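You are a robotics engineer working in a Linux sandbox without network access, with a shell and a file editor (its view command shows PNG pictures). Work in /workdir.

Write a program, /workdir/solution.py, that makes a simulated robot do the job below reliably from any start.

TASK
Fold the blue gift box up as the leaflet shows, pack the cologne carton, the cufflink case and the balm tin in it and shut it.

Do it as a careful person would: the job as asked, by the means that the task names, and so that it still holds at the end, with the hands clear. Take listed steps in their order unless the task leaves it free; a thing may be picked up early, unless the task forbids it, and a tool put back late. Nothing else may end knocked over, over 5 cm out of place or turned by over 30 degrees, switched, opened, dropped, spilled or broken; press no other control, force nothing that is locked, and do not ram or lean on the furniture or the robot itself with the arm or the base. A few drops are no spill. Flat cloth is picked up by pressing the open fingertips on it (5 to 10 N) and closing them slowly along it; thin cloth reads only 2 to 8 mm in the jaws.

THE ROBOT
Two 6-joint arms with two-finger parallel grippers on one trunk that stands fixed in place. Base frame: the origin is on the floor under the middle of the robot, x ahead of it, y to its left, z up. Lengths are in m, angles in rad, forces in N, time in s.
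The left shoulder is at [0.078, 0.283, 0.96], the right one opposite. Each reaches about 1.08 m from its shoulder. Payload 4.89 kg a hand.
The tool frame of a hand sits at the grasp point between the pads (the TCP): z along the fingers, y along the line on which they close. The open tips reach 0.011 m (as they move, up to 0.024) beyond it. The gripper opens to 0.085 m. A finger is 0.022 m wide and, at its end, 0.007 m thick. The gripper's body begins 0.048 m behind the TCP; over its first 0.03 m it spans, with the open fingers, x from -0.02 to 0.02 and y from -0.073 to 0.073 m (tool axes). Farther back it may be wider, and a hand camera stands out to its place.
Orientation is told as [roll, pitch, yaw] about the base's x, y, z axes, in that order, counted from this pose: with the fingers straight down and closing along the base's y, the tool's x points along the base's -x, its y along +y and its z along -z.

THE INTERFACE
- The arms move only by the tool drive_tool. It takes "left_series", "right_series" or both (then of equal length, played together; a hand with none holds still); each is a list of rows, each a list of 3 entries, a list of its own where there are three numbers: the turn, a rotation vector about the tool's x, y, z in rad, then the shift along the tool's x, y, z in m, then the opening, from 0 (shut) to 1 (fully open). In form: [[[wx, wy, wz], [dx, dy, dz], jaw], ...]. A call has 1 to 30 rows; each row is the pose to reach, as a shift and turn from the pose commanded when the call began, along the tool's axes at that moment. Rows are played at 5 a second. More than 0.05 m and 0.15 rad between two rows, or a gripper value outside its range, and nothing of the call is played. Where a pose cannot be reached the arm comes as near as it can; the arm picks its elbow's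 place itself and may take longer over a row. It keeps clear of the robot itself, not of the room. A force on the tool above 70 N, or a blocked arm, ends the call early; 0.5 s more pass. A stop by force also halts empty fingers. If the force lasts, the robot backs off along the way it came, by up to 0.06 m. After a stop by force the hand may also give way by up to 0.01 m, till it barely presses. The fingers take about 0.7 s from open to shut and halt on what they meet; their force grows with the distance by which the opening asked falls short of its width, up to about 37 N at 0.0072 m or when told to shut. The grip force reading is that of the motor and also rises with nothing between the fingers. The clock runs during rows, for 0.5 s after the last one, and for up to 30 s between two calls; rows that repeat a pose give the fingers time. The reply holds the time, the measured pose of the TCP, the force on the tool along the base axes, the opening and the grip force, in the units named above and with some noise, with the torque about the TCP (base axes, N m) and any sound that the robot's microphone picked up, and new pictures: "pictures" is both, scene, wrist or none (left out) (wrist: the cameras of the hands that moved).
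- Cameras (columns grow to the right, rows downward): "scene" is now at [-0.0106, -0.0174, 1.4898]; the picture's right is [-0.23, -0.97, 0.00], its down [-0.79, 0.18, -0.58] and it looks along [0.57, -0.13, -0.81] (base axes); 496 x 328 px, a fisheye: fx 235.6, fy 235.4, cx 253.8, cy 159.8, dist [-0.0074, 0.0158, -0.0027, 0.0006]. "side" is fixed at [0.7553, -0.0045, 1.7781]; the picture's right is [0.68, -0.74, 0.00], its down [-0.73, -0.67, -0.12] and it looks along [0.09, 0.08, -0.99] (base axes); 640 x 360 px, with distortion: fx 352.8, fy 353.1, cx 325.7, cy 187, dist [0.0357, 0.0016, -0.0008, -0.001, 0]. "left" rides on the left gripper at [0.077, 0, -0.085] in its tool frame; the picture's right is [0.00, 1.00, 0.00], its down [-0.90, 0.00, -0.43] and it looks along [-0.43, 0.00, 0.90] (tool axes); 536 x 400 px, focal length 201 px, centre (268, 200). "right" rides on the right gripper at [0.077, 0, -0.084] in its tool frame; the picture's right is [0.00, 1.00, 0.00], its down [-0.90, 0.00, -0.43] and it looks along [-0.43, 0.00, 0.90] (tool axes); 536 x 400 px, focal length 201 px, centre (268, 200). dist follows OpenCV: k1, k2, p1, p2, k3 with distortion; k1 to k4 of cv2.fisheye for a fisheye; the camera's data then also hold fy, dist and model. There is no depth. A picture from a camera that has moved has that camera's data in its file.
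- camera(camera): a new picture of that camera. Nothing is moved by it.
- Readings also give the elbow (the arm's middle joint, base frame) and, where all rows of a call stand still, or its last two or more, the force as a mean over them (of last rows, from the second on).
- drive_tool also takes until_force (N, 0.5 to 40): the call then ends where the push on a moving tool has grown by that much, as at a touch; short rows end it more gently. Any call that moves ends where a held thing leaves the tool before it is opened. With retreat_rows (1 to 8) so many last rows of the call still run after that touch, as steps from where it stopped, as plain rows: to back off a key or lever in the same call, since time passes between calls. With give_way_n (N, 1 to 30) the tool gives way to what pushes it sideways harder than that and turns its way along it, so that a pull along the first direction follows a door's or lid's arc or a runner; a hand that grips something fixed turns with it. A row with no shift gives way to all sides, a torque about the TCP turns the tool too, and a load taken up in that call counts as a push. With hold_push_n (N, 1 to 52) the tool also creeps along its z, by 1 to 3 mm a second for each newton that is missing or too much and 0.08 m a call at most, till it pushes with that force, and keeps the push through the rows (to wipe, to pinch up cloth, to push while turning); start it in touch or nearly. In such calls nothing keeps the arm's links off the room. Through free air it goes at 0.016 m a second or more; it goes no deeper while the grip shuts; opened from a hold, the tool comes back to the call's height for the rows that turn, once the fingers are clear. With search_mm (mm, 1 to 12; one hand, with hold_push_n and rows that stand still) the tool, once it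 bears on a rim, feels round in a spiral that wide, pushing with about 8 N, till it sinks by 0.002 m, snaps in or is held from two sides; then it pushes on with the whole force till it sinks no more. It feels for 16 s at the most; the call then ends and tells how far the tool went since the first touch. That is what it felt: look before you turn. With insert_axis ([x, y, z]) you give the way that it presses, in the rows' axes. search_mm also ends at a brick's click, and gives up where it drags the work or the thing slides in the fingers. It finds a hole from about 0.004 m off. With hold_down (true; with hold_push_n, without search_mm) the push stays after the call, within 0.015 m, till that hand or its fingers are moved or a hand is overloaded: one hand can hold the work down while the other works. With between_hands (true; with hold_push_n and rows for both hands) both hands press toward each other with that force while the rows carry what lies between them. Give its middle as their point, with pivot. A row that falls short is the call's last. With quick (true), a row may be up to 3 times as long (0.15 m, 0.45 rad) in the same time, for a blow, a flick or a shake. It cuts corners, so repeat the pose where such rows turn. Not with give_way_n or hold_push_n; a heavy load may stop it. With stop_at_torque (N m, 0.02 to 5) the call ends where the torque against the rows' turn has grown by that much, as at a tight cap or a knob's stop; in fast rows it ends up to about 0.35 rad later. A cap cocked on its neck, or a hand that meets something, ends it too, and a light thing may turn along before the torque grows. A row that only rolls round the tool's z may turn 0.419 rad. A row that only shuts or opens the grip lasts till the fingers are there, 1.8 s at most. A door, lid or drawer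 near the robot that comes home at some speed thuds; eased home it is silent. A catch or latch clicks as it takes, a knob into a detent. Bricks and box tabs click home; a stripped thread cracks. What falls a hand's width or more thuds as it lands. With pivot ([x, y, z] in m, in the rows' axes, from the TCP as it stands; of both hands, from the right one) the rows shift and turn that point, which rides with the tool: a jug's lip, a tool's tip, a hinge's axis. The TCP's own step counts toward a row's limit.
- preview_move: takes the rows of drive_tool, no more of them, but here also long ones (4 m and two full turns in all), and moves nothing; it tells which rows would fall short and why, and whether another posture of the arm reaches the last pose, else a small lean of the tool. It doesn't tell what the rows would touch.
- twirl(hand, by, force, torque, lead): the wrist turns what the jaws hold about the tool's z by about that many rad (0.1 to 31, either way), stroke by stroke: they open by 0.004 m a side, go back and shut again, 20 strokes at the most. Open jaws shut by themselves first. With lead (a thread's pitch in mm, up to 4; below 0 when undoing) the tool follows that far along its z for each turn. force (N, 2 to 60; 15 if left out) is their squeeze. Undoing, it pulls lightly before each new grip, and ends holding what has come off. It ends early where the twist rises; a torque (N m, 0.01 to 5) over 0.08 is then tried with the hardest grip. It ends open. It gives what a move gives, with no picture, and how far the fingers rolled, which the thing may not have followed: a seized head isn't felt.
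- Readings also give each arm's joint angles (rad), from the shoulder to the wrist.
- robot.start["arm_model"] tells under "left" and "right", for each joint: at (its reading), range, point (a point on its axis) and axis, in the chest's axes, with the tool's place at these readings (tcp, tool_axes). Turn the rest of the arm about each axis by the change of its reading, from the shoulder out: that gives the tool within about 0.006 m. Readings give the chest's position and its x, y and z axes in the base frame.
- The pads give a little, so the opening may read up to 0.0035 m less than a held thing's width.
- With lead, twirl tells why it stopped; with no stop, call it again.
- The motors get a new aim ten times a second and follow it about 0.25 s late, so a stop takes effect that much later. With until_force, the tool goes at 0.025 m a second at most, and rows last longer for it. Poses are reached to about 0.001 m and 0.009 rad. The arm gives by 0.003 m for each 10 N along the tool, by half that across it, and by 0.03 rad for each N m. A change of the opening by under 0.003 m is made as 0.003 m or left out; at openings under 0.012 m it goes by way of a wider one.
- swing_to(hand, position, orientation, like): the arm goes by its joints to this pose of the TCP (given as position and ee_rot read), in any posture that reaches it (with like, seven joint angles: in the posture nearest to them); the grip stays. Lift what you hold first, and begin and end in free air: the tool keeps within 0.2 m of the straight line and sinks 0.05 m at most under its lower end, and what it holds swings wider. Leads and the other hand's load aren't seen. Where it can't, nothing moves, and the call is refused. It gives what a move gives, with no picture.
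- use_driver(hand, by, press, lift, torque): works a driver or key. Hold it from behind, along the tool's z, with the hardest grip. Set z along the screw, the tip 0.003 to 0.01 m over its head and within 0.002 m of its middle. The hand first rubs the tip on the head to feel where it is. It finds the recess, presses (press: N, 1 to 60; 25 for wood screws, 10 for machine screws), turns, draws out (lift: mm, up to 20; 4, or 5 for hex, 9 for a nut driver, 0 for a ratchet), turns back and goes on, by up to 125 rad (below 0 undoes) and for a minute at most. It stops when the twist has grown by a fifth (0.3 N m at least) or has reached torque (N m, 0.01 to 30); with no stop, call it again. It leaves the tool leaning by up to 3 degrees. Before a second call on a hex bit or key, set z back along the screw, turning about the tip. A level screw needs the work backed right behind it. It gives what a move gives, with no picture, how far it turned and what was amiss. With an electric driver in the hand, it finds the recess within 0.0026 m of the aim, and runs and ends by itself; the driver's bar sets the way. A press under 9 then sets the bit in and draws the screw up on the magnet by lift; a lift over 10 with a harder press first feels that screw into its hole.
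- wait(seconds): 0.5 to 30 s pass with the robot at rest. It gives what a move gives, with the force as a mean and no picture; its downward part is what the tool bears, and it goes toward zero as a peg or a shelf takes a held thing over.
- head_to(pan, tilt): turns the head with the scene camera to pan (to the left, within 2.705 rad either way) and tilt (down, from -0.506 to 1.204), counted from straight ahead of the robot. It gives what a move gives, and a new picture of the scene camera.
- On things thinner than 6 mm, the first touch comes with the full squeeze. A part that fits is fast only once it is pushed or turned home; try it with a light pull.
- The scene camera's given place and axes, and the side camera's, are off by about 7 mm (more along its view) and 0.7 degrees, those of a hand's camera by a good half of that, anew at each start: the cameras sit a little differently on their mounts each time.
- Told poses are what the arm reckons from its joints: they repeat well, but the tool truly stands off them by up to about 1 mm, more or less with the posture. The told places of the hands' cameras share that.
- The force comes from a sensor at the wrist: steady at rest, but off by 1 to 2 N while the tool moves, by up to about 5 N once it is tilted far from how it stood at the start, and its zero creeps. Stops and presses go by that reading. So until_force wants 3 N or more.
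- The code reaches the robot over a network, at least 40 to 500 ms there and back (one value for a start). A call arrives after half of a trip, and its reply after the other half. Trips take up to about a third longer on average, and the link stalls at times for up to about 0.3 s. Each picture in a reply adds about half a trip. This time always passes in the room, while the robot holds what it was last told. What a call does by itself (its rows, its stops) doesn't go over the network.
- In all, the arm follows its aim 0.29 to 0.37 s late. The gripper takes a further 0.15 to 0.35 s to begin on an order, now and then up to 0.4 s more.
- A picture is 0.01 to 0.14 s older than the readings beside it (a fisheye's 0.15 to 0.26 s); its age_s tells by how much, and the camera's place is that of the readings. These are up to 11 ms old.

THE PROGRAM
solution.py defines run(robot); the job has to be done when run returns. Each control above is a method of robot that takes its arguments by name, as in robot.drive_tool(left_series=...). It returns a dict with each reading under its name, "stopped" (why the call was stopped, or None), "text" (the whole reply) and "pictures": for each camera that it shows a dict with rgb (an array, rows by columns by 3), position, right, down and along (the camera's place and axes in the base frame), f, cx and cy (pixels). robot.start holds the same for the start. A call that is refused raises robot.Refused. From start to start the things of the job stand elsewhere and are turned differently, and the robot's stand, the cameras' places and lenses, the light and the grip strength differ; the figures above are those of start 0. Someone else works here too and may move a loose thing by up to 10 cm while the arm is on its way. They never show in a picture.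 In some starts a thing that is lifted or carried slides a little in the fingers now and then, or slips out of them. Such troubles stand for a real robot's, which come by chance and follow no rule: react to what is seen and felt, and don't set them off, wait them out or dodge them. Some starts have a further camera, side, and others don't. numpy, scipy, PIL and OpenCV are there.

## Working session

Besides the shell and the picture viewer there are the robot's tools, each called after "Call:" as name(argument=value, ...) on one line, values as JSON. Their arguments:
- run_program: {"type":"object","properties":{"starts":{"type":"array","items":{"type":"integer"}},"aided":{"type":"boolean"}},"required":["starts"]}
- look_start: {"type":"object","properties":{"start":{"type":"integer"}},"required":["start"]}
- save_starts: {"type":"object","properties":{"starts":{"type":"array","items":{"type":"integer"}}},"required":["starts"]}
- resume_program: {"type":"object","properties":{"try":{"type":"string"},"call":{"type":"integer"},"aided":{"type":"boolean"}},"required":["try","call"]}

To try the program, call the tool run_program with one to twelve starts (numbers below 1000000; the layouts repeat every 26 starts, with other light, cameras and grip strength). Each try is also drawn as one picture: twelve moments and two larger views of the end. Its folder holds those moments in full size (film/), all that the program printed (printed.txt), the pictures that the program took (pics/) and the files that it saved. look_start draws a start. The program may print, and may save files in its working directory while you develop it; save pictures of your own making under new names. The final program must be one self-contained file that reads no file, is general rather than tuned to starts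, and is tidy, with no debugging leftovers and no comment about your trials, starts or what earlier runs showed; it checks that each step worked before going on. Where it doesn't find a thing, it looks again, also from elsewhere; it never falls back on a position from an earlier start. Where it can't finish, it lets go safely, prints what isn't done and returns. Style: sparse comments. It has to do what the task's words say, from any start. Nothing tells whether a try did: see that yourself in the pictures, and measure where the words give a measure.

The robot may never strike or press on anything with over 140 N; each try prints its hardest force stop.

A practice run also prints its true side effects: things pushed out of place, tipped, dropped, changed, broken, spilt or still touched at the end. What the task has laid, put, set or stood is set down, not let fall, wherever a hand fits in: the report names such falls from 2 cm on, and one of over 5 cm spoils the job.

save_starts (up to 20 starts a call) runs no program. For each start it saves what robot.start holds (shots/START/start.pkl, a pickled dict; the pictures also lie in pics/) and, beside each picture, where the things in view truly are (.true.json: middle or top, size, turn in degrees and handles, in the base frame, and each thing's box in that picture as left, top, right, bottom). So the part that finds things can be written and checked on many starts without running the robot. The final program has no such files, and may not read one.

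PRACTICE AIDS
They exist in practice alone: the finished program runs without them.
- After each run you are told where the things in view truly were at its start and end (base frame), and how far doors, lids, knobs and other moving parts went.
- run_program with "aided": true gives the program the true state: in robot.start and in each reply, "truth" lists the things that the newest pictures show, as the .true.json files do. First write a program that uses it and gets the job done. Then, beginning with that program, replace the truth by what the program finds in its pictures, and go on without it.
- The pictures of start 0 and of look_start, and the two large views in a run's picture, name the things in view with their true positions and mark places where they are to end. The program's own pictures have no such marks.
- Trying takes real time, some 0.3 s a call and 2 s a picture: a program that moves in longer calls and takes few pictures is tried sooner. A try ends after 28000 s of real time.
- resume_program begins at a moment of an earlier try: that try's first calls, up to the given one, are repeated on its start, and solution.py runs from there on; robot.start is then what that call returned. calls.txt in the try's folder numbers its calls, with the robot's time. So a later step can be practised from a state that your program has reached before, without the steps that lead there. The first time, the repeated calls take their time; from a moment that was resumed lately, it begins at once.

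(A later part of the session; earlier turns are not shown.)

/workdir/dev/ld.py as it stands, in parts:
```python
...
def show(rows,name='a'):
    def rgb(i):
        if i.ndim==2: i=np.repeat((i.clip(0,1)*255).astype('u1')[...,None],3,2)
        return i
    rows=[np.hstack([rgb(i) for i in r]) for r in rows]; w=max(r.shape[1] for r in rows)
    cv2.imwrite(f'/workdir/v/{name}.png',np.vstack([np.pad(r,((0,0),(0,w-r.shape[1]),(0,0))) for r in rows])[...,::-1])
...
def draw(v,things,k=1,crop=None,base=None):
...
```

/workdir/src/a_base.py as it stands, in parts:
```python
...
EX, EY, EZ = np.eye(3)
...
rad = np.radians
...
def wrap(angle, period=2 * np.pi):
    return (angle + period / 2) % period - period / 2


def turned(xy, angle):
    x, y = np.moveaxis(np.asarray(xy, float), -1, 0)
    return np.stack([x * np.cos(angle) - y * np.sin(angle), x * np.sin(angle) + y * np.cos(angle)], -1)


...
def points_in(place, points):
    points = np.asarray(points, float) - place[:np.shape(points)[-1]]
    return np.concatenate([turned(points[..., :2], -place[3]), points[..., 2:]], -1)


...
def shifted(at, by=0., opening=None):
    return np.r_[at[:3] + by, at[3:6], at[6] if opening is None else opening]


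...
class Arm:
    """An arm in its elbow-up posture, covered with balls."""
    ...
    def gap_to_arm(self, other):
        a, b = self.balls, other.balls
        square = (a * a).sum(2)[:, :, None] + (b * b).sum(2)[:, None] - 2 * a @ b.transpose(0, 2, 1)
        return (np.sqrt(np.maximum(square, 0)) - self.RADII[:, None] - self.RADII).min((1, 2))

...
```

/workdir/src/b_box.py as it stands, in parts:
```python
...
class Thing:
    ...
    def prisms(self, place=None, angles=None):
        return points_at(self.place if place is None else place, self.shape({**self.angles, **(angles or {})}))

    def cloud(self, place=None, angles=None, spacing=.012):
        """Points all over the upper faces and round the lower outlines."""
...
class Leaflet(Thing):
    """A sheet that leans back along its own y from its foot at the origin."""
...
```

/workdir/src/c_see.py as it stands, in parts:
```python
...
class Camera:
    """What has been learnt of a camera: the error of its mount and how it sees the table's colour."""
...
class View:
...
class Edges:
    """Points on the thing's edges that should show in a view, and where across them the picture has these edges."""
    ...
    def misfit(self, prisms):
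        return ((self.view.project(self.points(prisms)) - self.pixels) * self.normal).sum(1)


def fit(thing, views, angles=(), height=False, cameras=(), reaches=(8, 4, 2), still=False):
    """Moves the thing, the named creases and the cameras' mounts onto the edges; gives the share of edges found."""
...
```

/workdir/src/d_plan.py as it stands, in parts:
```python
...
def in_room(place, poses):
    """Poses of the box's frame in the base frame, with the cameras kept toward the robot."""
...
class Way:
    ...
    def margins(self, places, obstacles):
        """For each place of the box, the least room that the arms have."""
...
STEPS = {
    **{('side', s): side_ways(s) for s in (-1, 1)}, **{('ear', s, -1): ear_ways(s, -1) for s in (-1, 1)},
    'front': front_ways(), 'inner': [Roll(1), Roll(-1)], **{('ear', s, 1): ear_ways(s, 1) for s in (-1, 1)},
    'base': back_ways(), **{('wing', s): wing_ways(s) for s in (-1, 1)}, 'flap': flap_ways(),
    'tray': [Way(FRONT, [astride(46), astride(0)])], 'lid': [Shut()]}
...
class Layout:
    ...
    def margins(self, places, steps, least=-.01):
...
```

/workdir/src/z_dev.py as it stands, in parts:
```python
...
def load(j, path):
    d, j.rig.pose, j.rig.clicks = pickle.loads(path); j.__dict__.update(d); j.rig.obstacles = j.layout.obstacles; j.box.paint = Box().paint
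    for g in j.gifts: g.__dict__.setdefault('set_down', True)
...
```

```bash
cd /workdir && dev/raw 51_start22 34 56 | cut -c1-170; sed -n 36,44p runs/051_start22/calls.txt | cut -c1-300; grep -h -B1 "lock_front" runs/04[5-9]_*/log.txt | cut -c1-220
```

```text
34 d r [-649.2 724.2 359.5] [-0.1 0.2 -0.1] w0.0/17 [-156.9 -326. 360.] [-0.3 0.9 0.1] w0.0/17
35 d r [-649.2 724.1 359.5] [-0.2 0.4 0.1] w0.0/16 [-118.4 -0.1 7.2] [-0.3 1.1 0.1] w69.5/0
36 d r [-649.4 724.2 359.5] [-0.1 0.2 -0.3] w0.0/18 [-118.4 -0.1 7.4] [-0.3 0.9 0.2] w69.5/0
37 d r [-649.4 724.2 359.5] [0.3 0. 0.] w0.0/17 [-118.5 -0.1 3.9] [-0.2 1.2 1.6] w69.9/0
38 d r [-649.6 724.2 359.5] [-0.1 0. -0.5] w0.0/17 [-118.2 0.1 3.5] [-2. 0.3 9.9] w71.2/3
39 d r [-649.7 724.1 359.5] [-0.1 -0.2 -0.2] w0.0/17 [-118.2 0.1 3.5] [-2.9 -0. 13.] w72.5/5
40 d r [-649.5 724.1 359.5] [0. 0. -0.4] w0.0/17 [-144.8 -21.7 2.8] [0.3 0.8 9.3] w72.9/3
41 d r [-649.5 724.1 359.5] [-0.4 0.1 -0.2] w0.0/17 [-145.3 -21.9 27.] [-0.1 0.9 -0.3] w69.9/0
42 d r [-649.4 724.2 359.5] [-0.7 0. -0.3] w0.0/18 [-145. -21.9 32.3] [-0. 1.2 0.4] w69.9/0
43 d r [38.5 886.5 359.5] [-0.1 0.1 0.] w0.0/17 [39.9 -120.4 210.3] [0.3 0.9 -0.1] w0.0/16
44 d l [39.9 150.4 210.] [0.3 0.4 -0.2] w0.0/18 [39.8 -120.4 210.3] [0.4 0.7 0.3] w0.0/15
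47 d r [-55.5 200.3 210.] [0.1 0.4 -0.2] w0.0/17 [-117.7 0.1 6.9] [-0.2 1.1 0.] w69.9/0
48 d r [-55.6 200.3 210.] [-0.2 0.3 0.4] w0.0/17 [-117.7 0.1 7.1] [-0.2 1. 0.2] w69.9/0
49 d r [-55.7 200.2 210.] [-0. 0.3 -0.3] w0.0/17 [-117.6 0.1 3.9] [-0.6 0.9 2.9] w70.3/0
50 d r [-55.8 200.3 210.1] [0.2 0.3 -0.3] w0.0/17 [-117.7 0.1 3.5] [-2.4 0.4 9.6] w71.6/3
51 d r [-55.9 200.3 210.2] [0.2 0.4 -0.1] w0.0/17 [-117.7 0.1 3.4] [-3.3 0.3 13.3] w72.9/5
52 d r [-55.8 200.3 210.1] [0. 0.4 -0.1] w0.0/17 [-125.3 -5.6 3.1] [1.8 2.4 11.7] w73.3/4
53 d r [-55.7 200.2 210.] [-0.1 0.4 -0.3] w0.0/17 [-125.5 -5.5 30.3] [-0.5 0.1 0.6] w69.9/0
54 d r [-55.6 200.3 210.] [0.1 0.1 0.1] w0.0/17 [-125.5 -5.4 31.8] [0.5 0.1 0.3] w69.9/0
55 d r [40. 150.5 210.] [-0. -0.3 0.3] w0.0/17 [40. -120.6 210.2] [0.4 1.5 0.2] w0.0/16
56 d l [40. 150.5 210.] [-0. 0.2 0.1] w0.0/17 [40. -120.6 210.2] [0. 1.4 0.2] w0.0/16
36 103.1 s drive_tool
37 104.4 s drive_tool
38 105.7 s drive_tool
39 107.0 s drive_tool
40 113.3 s drive_tool
41 114.4 s drive_tool
42 115.3 s drive_tool
43 118.6 s drive_tool
44 124.3 s drive_tool
228 0s lock_front 
--
  256 look_at_box 0.678 0.053 354 err(0.8 0.4 -0.7) fr=45/43 s-=80 e--=98/98 s+=81/81 e+-=95/95 e++=0/-7 q0.95
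256 602s lock_front 
   !! 282 ['stopped in row 3 (right hand): the held thing left the tool; the commanded pose is now the measured one']
  TROUBLE 286 ('the tabs of the front wall have not clicked home',) [('persist', 1147), ('fold_step', 1737), ('lock_front', 1670)]
--
  306 look_at cuf [531 332 740 151] err(1.7 0.8 0 t0)
306 731s lock_front 
--
   !! 338 ['stopped in row 3 (right hand): the held thing left the tool; the commanded pose is now the measured one']
  TROUBLE 342 ('the tabs of the front wall have not clicked home',) [('persist', 1147), ('fold_step', 1737), ('lock_front', 1670)]
  348 look_at_box 0.678 0.040 356 err(0.1 -0.1 0.2) fr=53/53 to=47/49 in=51/49 s-=84 e--=85/88 s+=85/86 e+-=84/88 e++=0/-7 q0.94
348 834s lock_front 
   !! 376 ['stopped in row 3 (right hand): the held thing left the tool; the commanded pose is now the measured one']
  TROUBLE 377 ('the tabs of the front wall have not clicked home',) [('persist', 1147), ('fold_step', 1737), ('lock_front', 1670)]
FAILED at 377 Trouble('the tabs of the front wall have not clicked home') [('fold_up', 1746), ('persist', 1147), ('fold_step', 1737), ('lock_front', 1670)]
--
  204 look_at_box 0.710 -0.025 356 err(-0.1 0.9 -0.8) fr=47/40 to=0/10 s-=80 e--=99/97 e-+=0/-9 s+=80/81 e+-=96/95 e++=0/-9 q0.89
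204 501s lock_front 
--
   !! 234 ['stopped in row 4 (right hand): the held thing left the tool; the commanded pose is now the measured one']
  TROUBLE 235 ('the tabs of the front wall have not clicked home',) [('persist', 1147), ('fold_step', 1737), ('lock_front', 1670)]
  241 look_at_box 0.712 -0.012 359 err(0.7 0.8 -0.7) fr=55/52 to=49/28 in=11/38 s-=86 e--=86/89 e-+=0/-9 s+=85/86 e+-=89/89 e++=0/-9 q0.88
241 603s lock_front 
--
  220 look_at_box 0.676 -0.020 206 err(0.2 -0.3 0.6) fr=43/43 s-=78 e--=94/95 e-+=0/-8 s+=80/80 e+-=96/97 q0.92
220 561s lock_front 
   !! 249 ['stopped in row 5 (left hand): the held thing left the tool; the commanded pose is now the measured one']
  TROUBLE 250 ('the tabs of the front wall have not clicked home',) [('persist', 1147), ('fold_step', 1737), ('lock_front', 1670)]
  256 look_at_box 0.691 -0.043 205 err(0.8 -1.3 0.2) fr=53/53 to=48/48 in=44/44 s-=85 e--=86/88 e-+=0/-8 s+=84/84 e+-=82/88 q0.91
256 666s lock_front 
--
   !! 288 ['stopped in row 4 (left hand): the held thing left the tool; the commanded pose is now the measured one']
  TROUBLE 289 ('the tabs of the front wall have not clicked home',) [('persist', 1147), ('fold_step', 1737), ('lock_front', 1670)]
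  295 look_at_box 0.679 -0.015 206 err(0.8 -0.5 0.2) fr=53/53 to=45/50 in=51/47 s-=84 e--=86/88 s+=85/84 e+-=81/88 q0.88
295 776s lock_front 
--
   FORCE 306 56.98929724079777
  TROUBLE 315 ('the left hand was held up on its way',) [('persist', 1147), ('fold_step', 1737), ('lock_front', 1664), ('follow', 1543), ('must', 244)]
FAILED at 315 Trouble('the left hand was held up on its way') [('fold_up', 1746), ('persist', 1147), ('fold_step', 1737), ('lock_front', 1664), ('follow', 1543), ('must', 244)]
```

```bash
cd /workdir && dev/lg 51_start4 190 | grep -v "stops so far: [0-9], the hardest at 7. N'\]" | awk 'NR<=48' 
```

```text
== /workdir/runs/051_start4
  28 look_at_box 0.765 0.006 210 err(-0.0 -0.3 0.7) q0.94
  28 survey z0.7401 0.765 0.006 210 err(-0.0 -0.3 0.7) | leaflet [87.1 28.1  0.   4.5] | col [1007   73  740  155] err(-2.5 0.5 -1 t0) bal [1047  -38  740   24] err(-4.6 2.3 0 t0) cuf [ 588 
28 75s prepare 
  30 look_at cuf [ 589 -146  740  114] err(1.2 0.1 -1 t0)
30 83s park cufflink case
30 83s carry cufflink case left 24>24
  41 carry None
  43 look_at cuf [902 169 740 112] err(-1.6 -0.9 2 t0)
43 114s slide_box [665.1 -14.3   0.  206.3]
   !! 49 ['stopped in row 13 (left hand): the held thing left the tool; the commanded pose is now the measured one']
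  55 look_at_box 0.670 -0.016 206 err(-0.1 -0.3 0.2) q0.94
  57 look_at col [1006   73  740  154] err(-1.5 0.7 -0 t0)
57 148s park cologne carton
57 148s carry cologne carton left -26>-26
  67 carry None
  69 look_at col [900  58 740 154] err(-1.1 0.8 0 t0)
  71 look_at col [900  59 740 154] err(-1.3 0.4 0 t0)
71 176s park cologne carton
71 176s drag_gift cologne carton
  TROUBLE 71 ('the cologne carton cannot be moved',) [('prepare', 1766), ('fetch_gifts', 1486), ('bring_nearer', 1475), ('park', 1465), ('drag_gift', 1378)]
  73 look_at bal [1042  -36  740   -4] err(-0.4 -0.3 0 t0)
73 180s park balm tin
73 180s drag_gift balm tin
  86 look_at bal [ 922 -170  740   -1] err(-0.1 -0.2 0 t0)
86 209s fold (('side', -1), 166, 'left')
  114 look_at_box 0.670 -0.017 206 err(0.4 0.1 0.0) s-=92 e--=0/-35 e-+=0/-38 q0.91
114 280s fold (('side', 1), 166, 'left')
  144 look_at_box 0.674 -0.016 206 err(0.5 -0.4 0.1) s-=93 e--=0/-35 s+=94/94 e+-=0/-35 e++=0/-37 q0.78
144 350s sweep (('ear', -1, -1), 160)
   FORCE 146 56.298312585724986
   FORCE 147 55.428783136561826
   FORCE 148 55.14072904849917
   FORCE 149 54.94670144785763
  158 look_at_box 0.660 -0.038 217 err(0.6 0.7 0.1) s-=94 e--=-14/-13 e-+=0/-38 s+=93/93 e+-=0/-34 e++=0/-37 q0.85
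158 393s sweep (('ear', -1, -1), 160)
  172 look_at_box 0.661 -0.039 217 err(0.7 -0.6 -0.2) s-=84 e--=92/93 s+=93/93 e+-=0/-34 e++=0/-37 q0.81
172 435s slide_box [660.9 -29.    0.  205.2]
  183 look_at_box 0.661 -0.032 215 err(1.3 0.2 0.8) s-=85/86 e--=93/93 s+=93/93 e+-=0/-34 e++=0/-37 q0.78
183 465s slide_box [660.9 -29.    0.  205.2]
   !! 190 ['stopped in row 3 (left hand): the held thing left the tool; the commanded pose is now the measured one']
  195 look_at_box 0.661 -0.031 215 err(0.9 0.0 -0.1) s-=85/86 e--=93/93 s+=93/93 e+-=0/-34 e++=0/-37 q0.78
195 492s slide_box [660.9 -29.    0.  205.2]
   !! 202 ['stopped in row 3 (left hand): the held thing left the tool; the commanded pose is now the measured one']
  207 look_at_box 0.661 -0.032 215 err(0.7 0.0 -0.1) s-=85/86 e--=93/93 s+=93/93 e+-=0/-34 e++=0/-37 q0.78
207 520s slide_box [660.9 -29.    0.  205.2]
  217 look_at_box 0.660 -0.031 215 err(0.2 -0.1 0.1) s-=85/86 e--=92/93 s+=93/93 e+-=0/-34 e++=0/-37 q0.78
217 544s slide_box [660.9 -29.    0.  205.2]
```

```bash
cd /workdir && sed -i 's/cut -c1-${2:-200} $d\/log.txt/grep -v "stops so far: [0-9]*, the hardest at [0-9]* N.\\]" $d\/log.txt | cut -c1-${2:-200}/' dev/lg && cat dev/lg && dev/lg 51_start16 170 | grep -v "carry None" | head -90
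```

```text
#!/bin/sh
# lg [run[_startN]] [width] : logs without the routine lines
for d in $(ls -d /workdir/runs/$(printf %03d ${1%%_*})_*${1#*_} 2>/dev/null || ls -d /workdir/runs/$(printf %03d ${1%%_*})_*); do echo "== $d"; grep -v "stops so far: [0-9]*, the hardest at [0-9]* N.\]" $d/log.txt | cut -c1-${2:-200}; done
== /workdir/runs/051_start16
  28 look_at_box 0.747 0.167 176 err(-0.4 1.3 -0.7) q0.93
  28 survey z0.7398 0.747 0.167 176 err(-0.4 1.3 -0.7) | leaflet [ 69.1  43.8   0.  340.9] | col [938  51 740  59] err(-1.1 -1.0 -0 t0) bal [984 -41 740 -17] err(-1.4 -2.
28 75s prepare 
28 75s slide_box [716.7 137.3   0.  155.7]
   !! 35 ['stopped in row 3 (left hand): the held thing left the tool; the commanded pose is now the measured one']
  40 look_at_box 0.728 0.152 165 err(-0.2 1.3 -0.2) q0.92
40 102s slide_box [716.7 137.3   0.  155.7]
  50 look_at_box 0.725 0.150 163 err(-0.8 1.3 -0.3) q0.93
50 125s slide_box [716.7 137.3   0.  155.7]
   !! 57 ['stopped in row 3 (left hand): the held thing left the tool; the commanded pose is now the measured one']
  62 look_at_box 0.723 0.150 163 err(-0.2 1.9 -0.7) q0.92
62 150s slide_box [716.7 137.3   0.  155.7]
  72 look_at_box 0.723 0.150 163 err(-0.8 1.8 -0.6) q0.91
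  76 look_at col [937  49 740  59] err(0.1 1.3 -0 t0)
76 184s park cologne carton
76 184s carry cologne carton right -121>-121
  81 look_at col [932  42 740  59] err(5.0 8.0 -0 t0)
81 203s slide_box [716.7 137.3   0.  155.7]
   !! 88 ['stopped in row 3 (left hand): the held thing left the tool; the commanded pose is now the measured one']
  93 look_at_box 0.722 0.150 162 err(-0.4 1.6 -0.5) q0.92
93 230s slide_box [716.7 137.3   0.  155.7]
  103 look_at_box 0.722 0.150 162 err(-0.9 1.4 -0.4) q0.92
  107 look_at col [937  49 740  59] err(0.4 1.3 -0 t0)
107 264s park cologne carton
107 264s carry cologne carton right -121>-121
  112 look_at col [932  42 740  59] err(5.2 8.2 -0 t0)
112 283s slide_box [716.7 137.3   0.  155.7]
   !! 119 ['stopped in row 3 (left hand): the held thing left the tool; the commanded pose is now the measured one']
  124 look_at_box 0.722 0.150 162 err(-0.8 1.4 -0.2) q0.92
124 312s slide_box [716.7 137.3   0.  155.7]
  134 look_at_box 0.721 0.150 162 err(-1.0 1.5 -0.1) q0.92
134 335s slide_box [716.7 137.3   0.  155.7]
   !! 141 ['stopped in row 3 (left hand): the held thing left the tool; the commanded pose is now the measured one']
  145 look_at_box 0.721 0.150 162 err(-0.2 1.3 -0.9) q0.92
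  149 look_at col [937  49 740  59] err(0.3 1.3 -0 t0)
149 369s park cologne carton
149 369s carry cologne carton right -121>-121
  154 look_at col [932  42 740  59] err(5.1 8.0 -0 t0)
  TROUBLE 154 ('no room could be made for folding',) [('prepare', 1765), ('make_room', 1534)]
  159 look_at_box 0.721 0.150 162 err(-0.2 1.4 -0.9) q0.90
159 398s prepare 
  163 look_at col [937  49 740  59] err(0.2 1.4 -0 t0)
163 412s park cologne carton
163 412s carry cologne carton right 59>59
  178 look_at col [936  46 740  59] err(4.8 7.8 -0 t0)
  180 look_at cuf [503  87 740  65] err(-0.7 -2.0 -2 t0)
180 459s park cufflink case
180 459s carry cufflink case left -25>-25
  193 look_at cuf [525 177 740  56] err(0.4 1.2 -0 t0)
  195 look_at cuf [524 177 740  57] err(0.7 1.0 -1 t0)
195 491s park cufflink case
195 491s carry cufflink case left -33>-33
  207 look_at cuf [507 282 740  57] err(0.6 0.8 -1 t0)
207 516s slide_box [691.2 140.4   0.  161.9]
   !! 214 ['stopped in row 3 (left hand): the held thing left the tool; the commanded pose is now the measured one']
  219 look_at_box 0.694 0.142 162 err(-0.4 1.0 -0.0) q0.92
  221 look_at bal [984 -41 740  -4] err(-1.3 -2.7 0 t0)
221 550s park balm tin
221 550s carry balm tin right 26>26
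  234 look_at bal [862  26 740   3] err(-0.2 0.6 0 t0)
234 581s fold (('side', -1), 166, 'left')
   !! 246 ['stopped in row 3 (left hand): the held thing left the tool; the commanded pose is now the measured one']
  264 look_at_box 0.695 0.143 162 err(-0.5 1.1 0.0) q0.90
264 634s fold (('side', -1), 166, 'left')
  292 look_at_box 0.695 0.143 162 err(-0.7 1.0 -0.1) s-=93 e--=0/-34 e-+=0/-37 q0.89
  298 look_at col [902  96 740  35] err(-0.4 0.7 -1 t90)
298 715s park cologne carton
298 715s carry cologne carton left 35>35
  311 look_at col [916 140 740  36] err(-0.5 1.7 -1 t90)
311 747s fold (('side', 1), 166, 'left')
  339 look_at_box 0.696 0.143 162 err(-0.2 1.6 -0.0) s-=94 e--=0/-34 s+=94/94 e+-=0/-35 e++=0/-38 q0.77
339 820s sweep (('ear', -1, -1), 160)
   FORCE 341 55.10009074402691
   FORCE 342 54.50798106699605
   FORCE 343 54.09935304603928
   FORCE 344 54.019440944904275
  353 look_at_box 0.706 0.165 161 err(-0.6 0.7 -0.1) s-=96 e--=91/-34 s+=94/94 e+-=0/-34 e++=0/-38 q0.74
353 862s sweep (('ear', 1, -1), 160)
   FORCE 355 65.706087997993
   !! 356 ['stops so far: 1, the hardest at 71 N', 'stopped in row 5 (left hand): the force on the tool passed its limit at 71 N (the readings are from after the stop); t
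  TROUBLE 356 ('the right hand was held up on its way',) [('persist', 1154), ('fold_step', 1757), ('crease', 1642), ('sweep', 1628), ('pin', 1561), ('follow', 1554), ('mu
  370 look_at_box 0.711 0.162 161 err(-0.7 1.4 -0.4) s-=96 e--=88/-35 s+=100/82 e+-=86/-28 e++=0/-38 q0.73
370 897s sweep (('ear', 1, -1), 160)
  389 look_at_box 0.711 0.162 161 err(-0.5 1.4 -0.4) s-=96 e--=89/-35 e-+=0/-44 s+=111/83 e+-=86/-28 e++=0/-38 q0.73
389 950s fold ('front', 90, 'left')
  428 look_at_box 0.711 0.162 161 err(-0.7 1.8 -0.4) fr=44/43 s-=88 e--=90/-44 s+=112/83 e+-=88/-35 e++=0/-38 q0.75
428 1032s lock_front 
  TROUBLE 430 ('the left hand was held up on its way',) [('persist', 1154), ('fold_step', 1753), ('lock_front', 1658), ('take_stand', 1557), ('both_to', 1105), ('travel',
  445 look_at_box 0.711 0.162 161 err(-0.5 1.8 -0.4) fr=44/43 s-=88 e--=89/-44 s+=105/83 e+-=87/-35 e++=0/-38 q0.73
```

View /workdir/runs/051_start16/film.png

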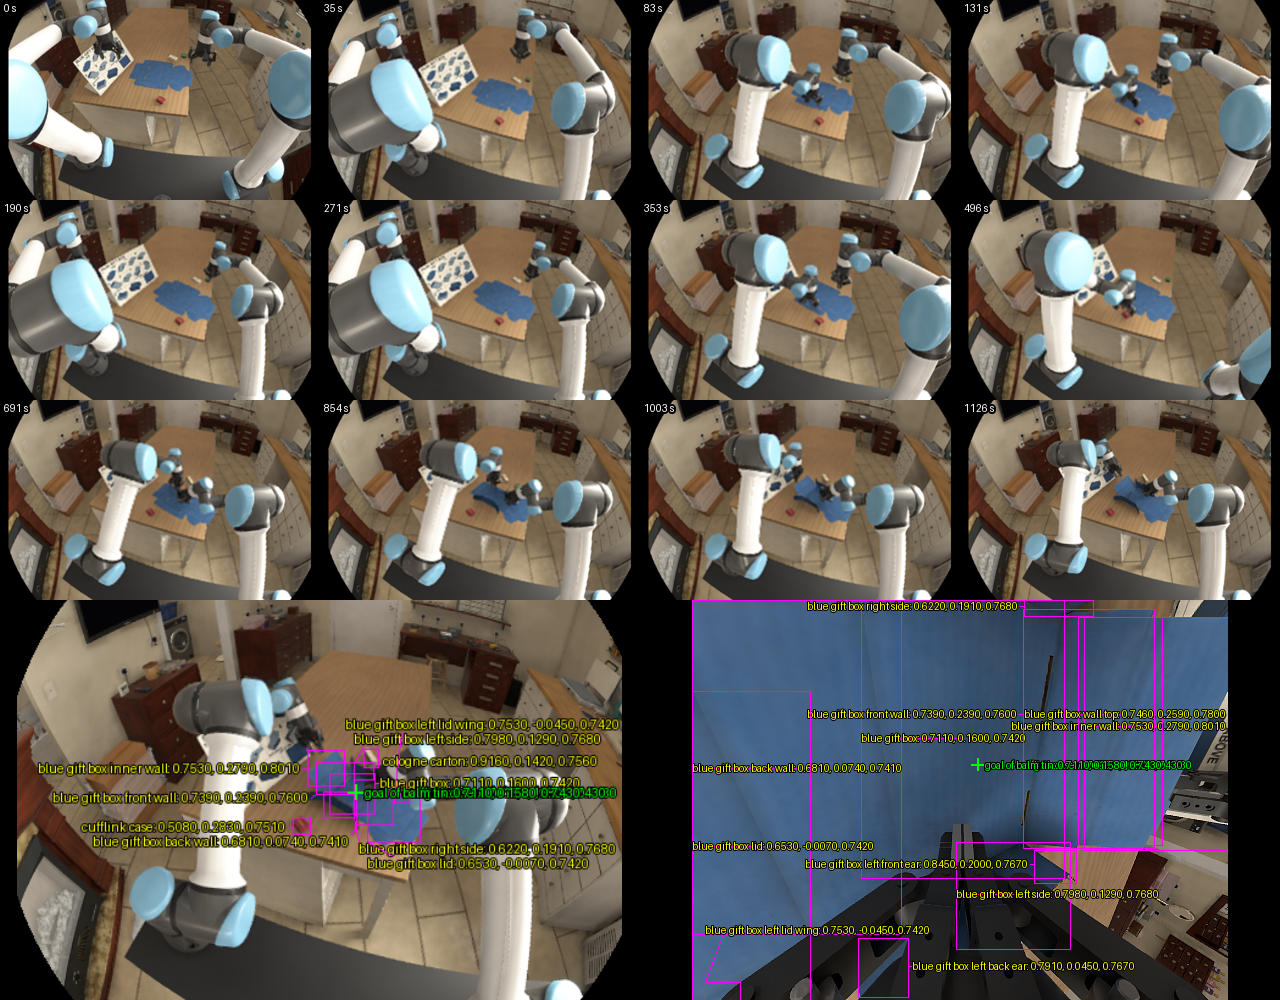

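```bash
cd /workdir && cat dev/ld.py; ls runs/051_start16/view* | xargs -n1 basename | tr '\n' ' '; echo; dev/raw 51_start16 163 178 | cut -c1-150; dev/raw 51_start16 221 236 | cut -c1-150;  dev/raw 51_start16 428 433 | cut -c1-150
```

```text
import sys,time,os; sys.path.insert(0,'/workdir/dev')
from data import *
for f in sorted(os.listdir('/workdir/src')):
    if f[0] in 'abcdef' and f.endswith('.py'): exec(compile(open('/workdir/src/'+f).read(),f,'exec'))
np.set_printoptions(precision=1,suppress=True,linewidth=200)
def survey(s):
    f=sorted(glob.glob(f'/workdir/runs/*_start{s}/views.pkl'))[-1]
    cams={k:Camera() for k in('scene','left','right')}
    return [View(cams[n],p,q) for n,p,q in pickle.load(open(f,'rb'))]
def show(rows,name='a'):
    def rgb(i):
        if i.ndim==2: i=np.repeat((i.clip(0,1)*255).astype('u1')[...,None],3,2)
        return i
    rows=[np.hstack([rgb(i) for i in r]) for r in rows]; w=max(r.shape[1] for r in rows)
    cv2.imwrite(f'/workdir/v/{name}.png',np.vstack([np.pad(r,((0,0),(0,w-r.shape[1]),(0,0))) for r in rows])[...,::-1])
def rview(run,n,cams=None):
    f=glob.glob(f'/workdir/runs/{run:03d}_*/view{n:03d}.pkl')[0]
    cam,pic,poses,place,angles,T=pickle.load(open(f,'rb'))
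    v=View(cams[cam] if cams else Camera(),pic,poses); v.place,v.angles,v.T,v.name=place,angles,T,cam
    return v
def rstate(run,n):
    import types
    m=sys.modules['<run_path>']=types.ModuleType('<run_path>')
    for c in (Box,Gift,Leaflet,Camera,Table,Layout): setattr(m,c.__name__,c)
    r=pickle.load(open(glob.glob(f'/workdir/runs/{run:03d}_*/state{n:03d}.pkl')[0],'rb')); r[0]['box'].paint=Box().paint; return r
def draw(v,things,k=1,crop=None,base=None):
    im=v.picture['rgb'].copy() if base is None else np.repeat((base.clip(0,1)*255).astype('u1')[...,None],3,2)
    im=cv2.resize(im,None,fx=k,fy=k,interpolation=cv2.INTER_CUBIC)
    for t in things:
        for q in t.prisms():
            for ring in q[1:] if len(t.own)>1 else q:
                cv2.polylines(im,[((v.project(ring)+.5)*k*8-4).astype(np.int32)],True,(255,255,0),1,cv2.LINE_AA,3)
    if crop is not None:
        c=(v.project(crop[0])*k).astype(int); r=crop[1]*k; im=np.pad(im,((r,r),(r,r),(0,0)))[max(0,c[1]):max(0,c[1])+2*r,max(0,c[0]):max(0,c[0])+2*r]
    return im
view006.pkl view008.pkl view010.pkl view013.pkl view015.pkl view027.pkl view028.pkl view039.pkl view040.pkl view049.pkl view050.pkl view061.pkl view062.pkl view071.pkl view072.pkl view074.pkl view076.pkl view079.pkl view081.pkl view092.pkl view093.pkl view102.pkl view103.pkl view105.pkl view107.pkl view110.pkl view112.pkl view123.pkl view124.pkl view133.pkl view134.pkl view144.pkl view145.pkl view147.pkl view149.pkl view152.pkl view154.pkl view158.pkl view159.pkl view161.pkl view163.pkl view166.pkl view178.pkl view180.pkl view183.pkl view191.pkl view193.pkl view195.pkl view197.pkl view207.pkl view218.pkl view219.pkl view221.pkl view223.pkl view234.pkl view263.pkl view264.pkl view291.pkl view292.pkl view294.pkl view296.pkl view298.pkl view301.pkl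 view311.pkl view338.pkl view339.pkl view352.pkl view353.pkl view361.pkl view362.pkl view365.pkl view366.pkl view369.pkl view370.pkl view384.pkl view385.pkl view388.pkl view389.pkl view419.pkl view420.pkl view423.pkl view424.pkl view427.pkl view428.pkl view436.pkl view437.pkl view440.pkl view441.pkl view444.pkl view445.pkl view453.pkl view454.pkl view457.pkl view458.pkl view461.pkl view462.pkl 
164 d l [457.7 -302. 359.5] [-0.1 0.1 0.1] w0.0/32 [-206.5 139.3 94.9] [0.5 -0.6 -0.4] w0.0/35
165 d r [457.7 -302.1 359.6] [0.2 -0.2 0.2] w0.0/32 [-236.4 30.2 64.9] [0.6 -0.2 -0.5] w51.5/0
167 d r [457.7 -302.1 359.5] [-0.1 -0.3 0.] w0.0/32 [-233.3 36.5 39.8] [0.1 -0.6 -0.4] w51.5/0
168 d r [457.7 -302.1 359.6] [-0.1 -0. 0.1] w0.0/32 [-233.4 36.2 10.3] [0.4 -0.6 -0.7] w51.5/0
169 d r [457.7 -302.1 359.5] [0.1 -0.1 0.] w0.0/31 [-233.4 36.4 10.4] [-0.3 -0.7 -0.4] w37.4/0
170 d r [457.7 -302.1 359.5] [-0.1 0.3 0.2] w0.0/32 [-233. 36.7 10.3] [-0.2 -0.4 -1.1] w31.7/7
171 d r [457.7 -302.1 359.6] [0.2 -0.2 -0.1] w0.0/31 [-203.4 -22. 29.8] [-0.2 1. 1.] w31.7/6
172 d r [457.7 -302.1 359.6] [0. -0.4 -0.2] w0.0/32 [-203.4 -22. 29.3] [-0.2 0. -0.1] w31.7/6
173 d r [457.8 -302.1 359.6] [-0. -0.2 0.2] w0.0/32 [-236.8 28.9 29.4] [1.6 -1.6 2.7] w31.7/7
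174 d r [457.7 -302.1 359.5] [-0.4 -0.3 0.4] w0.0/32 [-236.9 29.3 29.3] [0.7 -0.5 -0.1] w31.7/7
175 d r [457.7 -302.1 359.5] [-0.3 0. 0.2] w0.0/32 [-237. 29.5 28.7] [0.5 -0.6 -0.3] w39.2/0
176 d r [457.6 -302.1 359.5] [-0.5 -0.3 -0.2] w0.0/32 [-236.8 29.8 69.4] [0.6 -0.9 -1.3] w39.2/0
177 d r [457.7 -302.1 359.5] [-0.2 -0.3 0.] w0.0/32 [-252. 45.1 99.9] [0.3 0.1 -0.7] w0.0/36
222 d r [42. -117.6 209.8] [0.5 0.5 0.4] w0.0/34 [-332.6 85. 64.4] [1.2 -0.5 -0.1] w69.1/0
224 d r [42.1 -117.6 209.9] [0. 0.3 0.3] w0.0/34 [-333.1 84.5 35.6] [0.7 -0.1 0.3] w69.1/0
225 d r [42. -117.6 209.8] [-0. 0.4 0.5] w0.0/34 [-332.8 84.6 9.2] [1.1 -0.3 0.] w69.1/0
226 d r [42. -117.6 209.8] [0.2 0.5 0.6] w0.0/34 [-332.7 84.5 9.9] [0.8 -0.3 -0.2] w55.1/0
227 d r [42. -117.6 209.8] [0.3 0.1 0.4] w0.0/34 [-333.1 84. 9.9] [1.3 0.3 0.1] w48.2/4
228 d r [42. -117.6 209.8] [0.3 0.1 0.4] w0.0/34 [-195.6 50.5 29.1] [0.8 0.2 -1.2] w48.2/4
229 d r [42.1 -117.6 209.8] [0.4 0.6 0.9] w0.0/34 [-195.9 50. 18.5] [1.5 -0.7 -0.3] w48.2/4
230 d r [42. -117.6 209.8] [0.4 0.9 0.8] w0.0/34 [-195.3 50.9 18.8] [1.5 -0.6 0.1] w56.2/0
231 d r [42. -117.6 209.8] [0.5 0.6 0.9] w0.0/34 [-195.7 50.2 70.3] [0.6 -0.4 -0.2] w56.2/0
232 d r [42. -117.4 209.8] [0.2 0.4 0.1] w0.0/34 [77.3 782.8 361.2] [0.7 -1.4 -0.4] w0.0/35
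233 d l [-224.4 33.5 97.5] [0.3 -0.4 -0.1] w0.0/34 [77.3 783.1 361.2] [0. -0.4 -0.7] w0.0/35
235 d r [-224.4 33.6 97.5] [-0.1 -0.4 -0.3] w0.0/34 [14.2 2. 11.8] [-0.2 -0.4 -0.7] w0.0/35
236 d l [-165.6 0.3 22.4] [11.2 -0.9 32.2] w0.0/34 [14.8 2.2 12.6] [0.2 -0.3 -0.9] w0.0/35
429 d r [39. -119.8 339.5] [0.8 -0.2 0.7] w0.0/35 [-42.2 24.1 16.] [-0.9 -0.6 -0.8] w0.0/35
430 d l [-45. -197.9 58.] [-0.2 0.7 1.] w47.9/0 [-41.5 25.4 16.9] [-1.4 -1.3 -0.1] w0.0/36
431 d l [-43.2 -198.1 177.8] [0.3 0.2 0.] w47.9/0 [-42.3 24.3 15.7] [-0.9 -0.3 -0.3] w0.0/35
432 d r [-43.3 -198.1 177.8] [0.1 0.1 0.1] w47.9/0 [-41.7 23.5 188.7] [-1.1 -1.2 -1.3] w0.0/35
433 d l [-43. -197.9 189.7] [-1.1 0.7 0.4] w47.9/0 [-41.7 23.3 188.9] [-0.9 -1. -1.1] w0.0/36
```

```bash
cd /workdir && cat > /tmp/t.py <<'E'
exec(open('/workdir/dev/ld.py').read())
def rs(run,n):
    import types
    m=sys.modules['<run_path>']=types.ModuleType('<run_path>')
    for c in (Box,Gift,Leaflet,Camera,Table,Layout): setattr(m,c.__name__,c)
    return pickle.load(open(f'/workdir/runs/{run}/state{n:03d}.pkl','rb'))
d,poses,_=rs('051_start16',428)
box,L=d['box'],d['layout']; print(box.place,d['leaflet'].place*1e3)
for w in STEPS['inner']:
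    print(w.margins(box.place[None],L.obstacles)*1e3)
    for z in (0,.012):
        at=in_room(box.place,shifted(w.path[0],EZ*z)); a=Arm('left',at)
        g=(L.obstacles.query(a.balls[0])[0]-Arm.RADII)*1e3; print(a.slack*1e3,g.argmin(),g.min(),a.balls[0][g.argmin()]*1e3, a.gap_to_arm(Arm('right',in_room(box.place,w.holder)))*1e3)
E
python3 /tmp/t.py; dev/lg 51_start16 170 | tail -8; dev/raw 51_start16 445 466 | cut -c1-150; python3 -c "
import json,glob
T=json.load(open(glob.glob('/workdir/shots/16/*scene*true.json')[0] if glob.glob('/workdir/shots/16/*scene*true.json') else glob.glob('/workdir/shots/16/*/*scene*true.json')[0]))
T=T['things'] if isinstance(T,dict) else T
print([t for t in T if 'leaf' in t['name']])"
```

```text
[0.7 0.2 0.7 2.8] [ 690.6  437.6  746.8 5948.8]
[-126.9]
[112.3] 34 6.324660150302423 [762.  446.4 834.4] [187.4]
[112.3] 34 13.598653159737541 [762.  446.4 846.4] [186.8]
[6.]
[110.7] 34 6.017500276148068 [841.7 419.6 834.4] [187.4]
[110.7] 34 12.738797169454312 [841.7 419.6 846.4] [186.8]
  445 look_at_box 0.711 0.162 161 err(-0.5 1.8 -0.4) fr=44/43 s-=88 e--=89/-44 s+=105/83 e+-=87/-35 e++=0/-38 q0.73
445 1074s lock_front 
  TROUBLE 447 ('the left hand was held up on its way',) [('persist', 1154), ('fold_step', 1753), ('lock_front', 1658), ('take_stand', 1557), ('both_to', 1105), ('travel',
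  462 look_at_box 0.711 0.162 161 err(-0.6 1.6 -0.5) fr=45/43 in=-2/1 s-=88 e--=89/-44 s+=113/83 e+-=88/-35 e++=0/-38 q0.75
462 1117s lock_front 
  TROUBLE 464 ('the left hand was held up on its way',) [('persist', 1154), ('fold_step', 1753), ('lock_front', 1658), ('take_stand', 1557), ('both_to', 1105), ('travel',
FAILED at 464 Trouble('the left hand was held up on its way') [('fold_up', 1762), ('persist', 1154), ('fold_step', 1753), ('lock_front', 1658), ('take_stand', 1557), ('bo
end 464 1126s real 1583 cpu 132
446 d r [40.1 -119.8 340.] [0.2 -0.8 0.9] w0.0/35 [-41.9 25. 15.3] [-1.2 -0.7 -0.3] w0.0/36
447 d l [-44.9 -198.1 57.6] [0.2 0.5 1.] w48.2/0 [-41.3 26.1 16.4] [-1.4 -1.1 -0.2] w0.0/35
448 d l [-42.9 -198.8 178.8] [-0.6 0.3 0.7] w48.2/0 [-41.8 25. 15.4] [-0.5 -0.4 -0.8] w0.0/35
449 d r [-43. -198.9 178.7] [-0.5 0.7 0.6] w48.2/0 [-41.7 23.9 188.4] [-0.9 -0.9 -0.6] w0.0/35
450 d l [-43.3 -198.9 190.1] [-0.1 0.8 0.6] w48.2/0 [-41.9 23.8 188.7] [-0.9 -0.7 -0.7] w0.0/36
451 d l [39.8 -120.1 209.8] [0.4 -1. 0.7] w0.0/33 [-42. 24. 188.7] [-1.4 -0.7 -0.3] w0.0/36
452 d r [39.9 -120.1 209.9] [0.4 -0.9 0.4] w0.0/33 [40.2 150.2 210.8] [-0.9 -1.5 -0.4] w0.0/36
455 d l [39.9 -120.2 280.6] [0.1 -0.6 0.5] w0.0/33 [40.1 150.1 210.8] [-1.3 -1.6 -0.3] w0.0/35
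456 d r [39.8 -120.1 280.5] [-0.1 -0.8 0.2] w0.0/33 [40.3 149.9 280.2] [-0.9 -0.8 -0.4] w0.0/35
459 d l [39.8 -120.2 340.3] [-0.3 -0.2 0.5] w0.0/34 [40.2 149.7 280.2] [-0.7 -1. -0.7] w0.0/35
460 d r [39.6 -120.1 340.3] [-0.2 -0.3 0.4] w0.0/33 [40.1 149.7 339.9] [-0.5 -1. -0.9] w0.0/36
463 d r [39.6 -120.4 340.3] [-0.2 -0.2 0.4] w0.0/33 [-42.4 25.6 15.4] [-0.8 -1.4 -0.8] w0.0/36
464 d l [-46. -198. 57.7] [-0.2 0.7 1.6] w47.9/0 [-41.5 26.6 16.2] [-1. -0.7 -0.1] w0.0/35
[{'name': 'gift box leaflet', 'centre': [0.718, 0.527, 0.873], 'size': [0.42, 0.193, 0.265], 'yaw': -19.0, 'tilt': 0, 'foot_top_z': [0.74, 1.005], 'box': [103, 46, 208, 158]}]
```

```bash
cd /workdir && cat >> dev/ld.py <<'E'
def rs(run,n):
    import types
    m=sys.modules['<run_path>']=types.ModuleType('<run_path>')
    for c in (Box,Gift,Leaflet,Camera,Table,Layout): setattr(m,c.__name__,c)
    return pickle.load(open(f'/workdir/runs/{run}/state{n:03d}.pkl','rb'))
def rv(run,n,cams=None):
    cam,pic,poses,place,angles,T=pickle.load(open(f'/workdir/runs/{run}/view{n:03d}.pkl','rb'))
    v=View(cams[cam] if cams else Camera(),pic,poses); v.place,v.angles,v.T,v.name=place,angles,T,cam
    return v
E
cat > /tmp/t.py <<'E'
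exec(open('/workdir/dev/ld.py').read())
d,poses,_=rs('051_start16',428)
box,L=d['box'],d['layout']; lf=d['leaflet']
tr=Leaflet(); yaw=rad(-19); tr.place=np.r_[np.array([.718,.527])-turned([0,.0965],yaw),.74,yaw]; print(tr.place*1e3, lf.place*1e3)
w=STEPS['inner'][1]
at=in_room(box.place,shifted(w.path[0],EZ*.012)); a=Arm('left',at)
for t in (lf,tr): print(((cKDTree(t.cloud(spacing=.003)).query(a.balls[0])[0]-Arm.RADII)*1e3).round())
print(points_in(tr.place,a.balls[0][[17,20,21,23,25,29,34]])*1e3)
v=rv('051_start16',427,d['cameras']); v2=rv('051_start16',8,d['cameras']); v3=rv('051_start16',10,d['cameras'])
show([[draw(v,[lf]),draw(v2,[lf])],[draw(v3,[lf]),draw(rv('051_start16',13,d['cameras']),[lf])]])
E
python3 /tmp/t.py
```

```text
[ 686.6  435.8  740.  -331.6] [ 690.6  437.6  746.8 5948.8]
[450. 419. 394. 375. 363. 358. 270. 308. 352. 290. 246. 206. 171. 136. 101.  66.  31.  17.  50.  83. 117. 123.  91.  60.  62.  56.  45.  48.  51.  55.  59.  70.  69. 118.  12. 114.  16. 103.  23.
  94.  40.  92.  40.]
[449. 418. 393. 375. 363. 359. 271. 309. 353. 291. 247. 208. 173. 138. 103.  68.  33.  20.  51.  85. 119. 125.  93.  61.  64.  58.  47.  50.  53.  57.  60.  72.  71. 120.  14. 116.  18. 105.  25.
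  96.  42.  94.  42.]
[[ -7.  152.5 313.9]
 [ 69.9  27.2 313.9]
 [ 61.7  22.2 316.8]
 [151.6  77.4 285.4]
 [151.7  62.4 259.4]
 [151.8  46.4 231.7]
 [151.9  35.3 106.4]]
```

View /workdir/v/a.png

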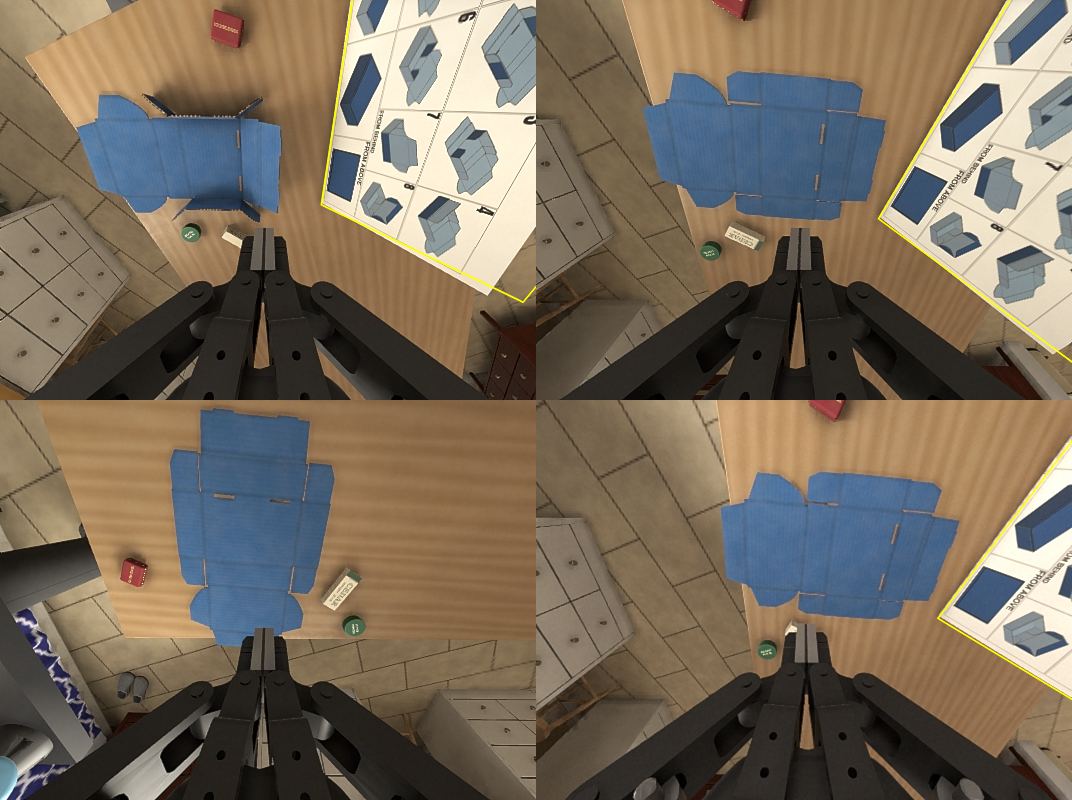

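```bash
cd /workdir && cat > /tmp/t.py <<'E'
exec(open('/workdir/dev/ld.py').read())
runs={16:(28,(6,8,10,13,15,427,458,461)),19:None,0:None,2:None,4:None,7:None,12:None,22:None}
data=[]
for s in runs:
    R=f'051_start{s}'; ns=sorted(int(f[-7:-4]) for f in glob.glob(f'/workdir/runs/{R}/state*.pkl')); d,_,_=rs(R,ns[0])
    vs=[rv(R,int(f[-7:-4]),d['cameras']) for f in sorted(glob.glob(f'/workdir/runs/{R}/view*.pkl'))[:7]]
    data.append((s,d,vs))
for D,H in ((.193,.265),(.17,.265),(.15,.265),(.134,.265),(.15,.257),(.12,.265)):
    Leaflet.DEPTH,Leaflet.HEIGHT=D,H; o=[]
    for s,d,vs in data:
        lf=Leaflet(); lf.place=d['leaflet'].place.copy(); lf.place[2]=.74
        o.append(fit(lf,vs,reaches=(10,5,3)))
    print(D,H,np.round(np.array(o)*100))
E
python3 /tmp/t.py
```

```text
0.193 0.265 [85. 78. 76. 80. 69. 94. 76. 75.]
0.17 0.265 [98. 85. 90. 93. 87. 98. 90. 87.]
0.15 0.265 [99. 94. 97. 98. 93. 98. 99. 96.]
0.134 0.265 [98. 87. 96. 97. 90. 97. 99. 94.]
0.15 0.257 [97. 83. 95. 96. 91. 97. 96. 92.]
0.12 0.265 [86. 79. 80. 82. 78. 94. 85. 85.]
```

```bash
cd /workdir && cat >> /tmp/t.py <<'E'
print()
for D,H in ((.143,.265),(.15,.27),(.143,.27),(.15,.26),(.1485,.257),(.156,.265)):
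    Leaflet.DEPTH,Leaflet.HEIGHT=D,H; o=[];e=[]
    for s,d,vs in data:
        lf=Leaflet(); lf.place=d['leaflet'].place.copy(); lf.place[2]=.74
        o.append(fit(lf,vs,reaches=(10,5,3)))
        E_=[Edges(lf,v,3) for v in vs]; e.append(np.mean(abs(np.concatenate([x.misfit(lf.prisms()) for x in E_]))))
    print(D,H,np.round(np.array(o)*100),np.mean(e))
Leaflet.DEPTH,Leaflet.HEIGHT=.146,.265
ims=[]
for s,d,vs in data[:4]:
    lf=Leaflet(); lf.place=d['leaflet'].place.copy(); lf.place[2]=.74; fit(lf,vs,reaches=(10,5,3))
    T=[t for t in (lambda T:T['things'] if isinstance(T,dict) else T)(json.load(open(glob.glob(f'/workdir/shots/{s}/**/*scene*true.json',recursive=True)[0]))) if 'leaf' in t['name']]
    if T: print(points_in(lf.place,T[0]['centre'])*1e3, np.degrees(wrap(lf.place[3])),T[0]['yaw'])
    ims.append(cv2.resize(draw(vs[0],[lf]),(536,355)))
show([ims[:2],ims[2:]])
E
sed -i 's/^for D,H in ((.193.*/for D,H in ():/' /tmp/t.py; python3 /tmp/t.py
```

```text
0.143 0.265 [97. 90. 97. 98. 92. 98. 99. 94.] 0.6536170846174089
0.15 0.27 [99. 97. 97. 98. 94. 98. 99. 95.] 0.5997739266609216
0.143 0.27 [ 99.  98.  97.  98.  93.  98. 100.  95.] 0.5678074366209469
0.15 0.26 [97. 84. 95. 97. 92. 97. 97. 93.] 0.7027012326422724
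0.1485 0.257 [97. 84. 95. 97. 92. 97. 98. 93.] 0.7643645905825989
0.156 0.265 [99. 92. 95. 95. 93. 98. 95. 95.] 0.6612141237289897
[  1.5  93.  133. ] -18.866211526685404 -19.0
[ -0.6  94.7 133. ] -14.397916585234197 -15.0
[ -0.2  94.  133. ] 7.976411190944416 8.0
[  5.9  93.  133. ] 8.386560596780729 8.0
```

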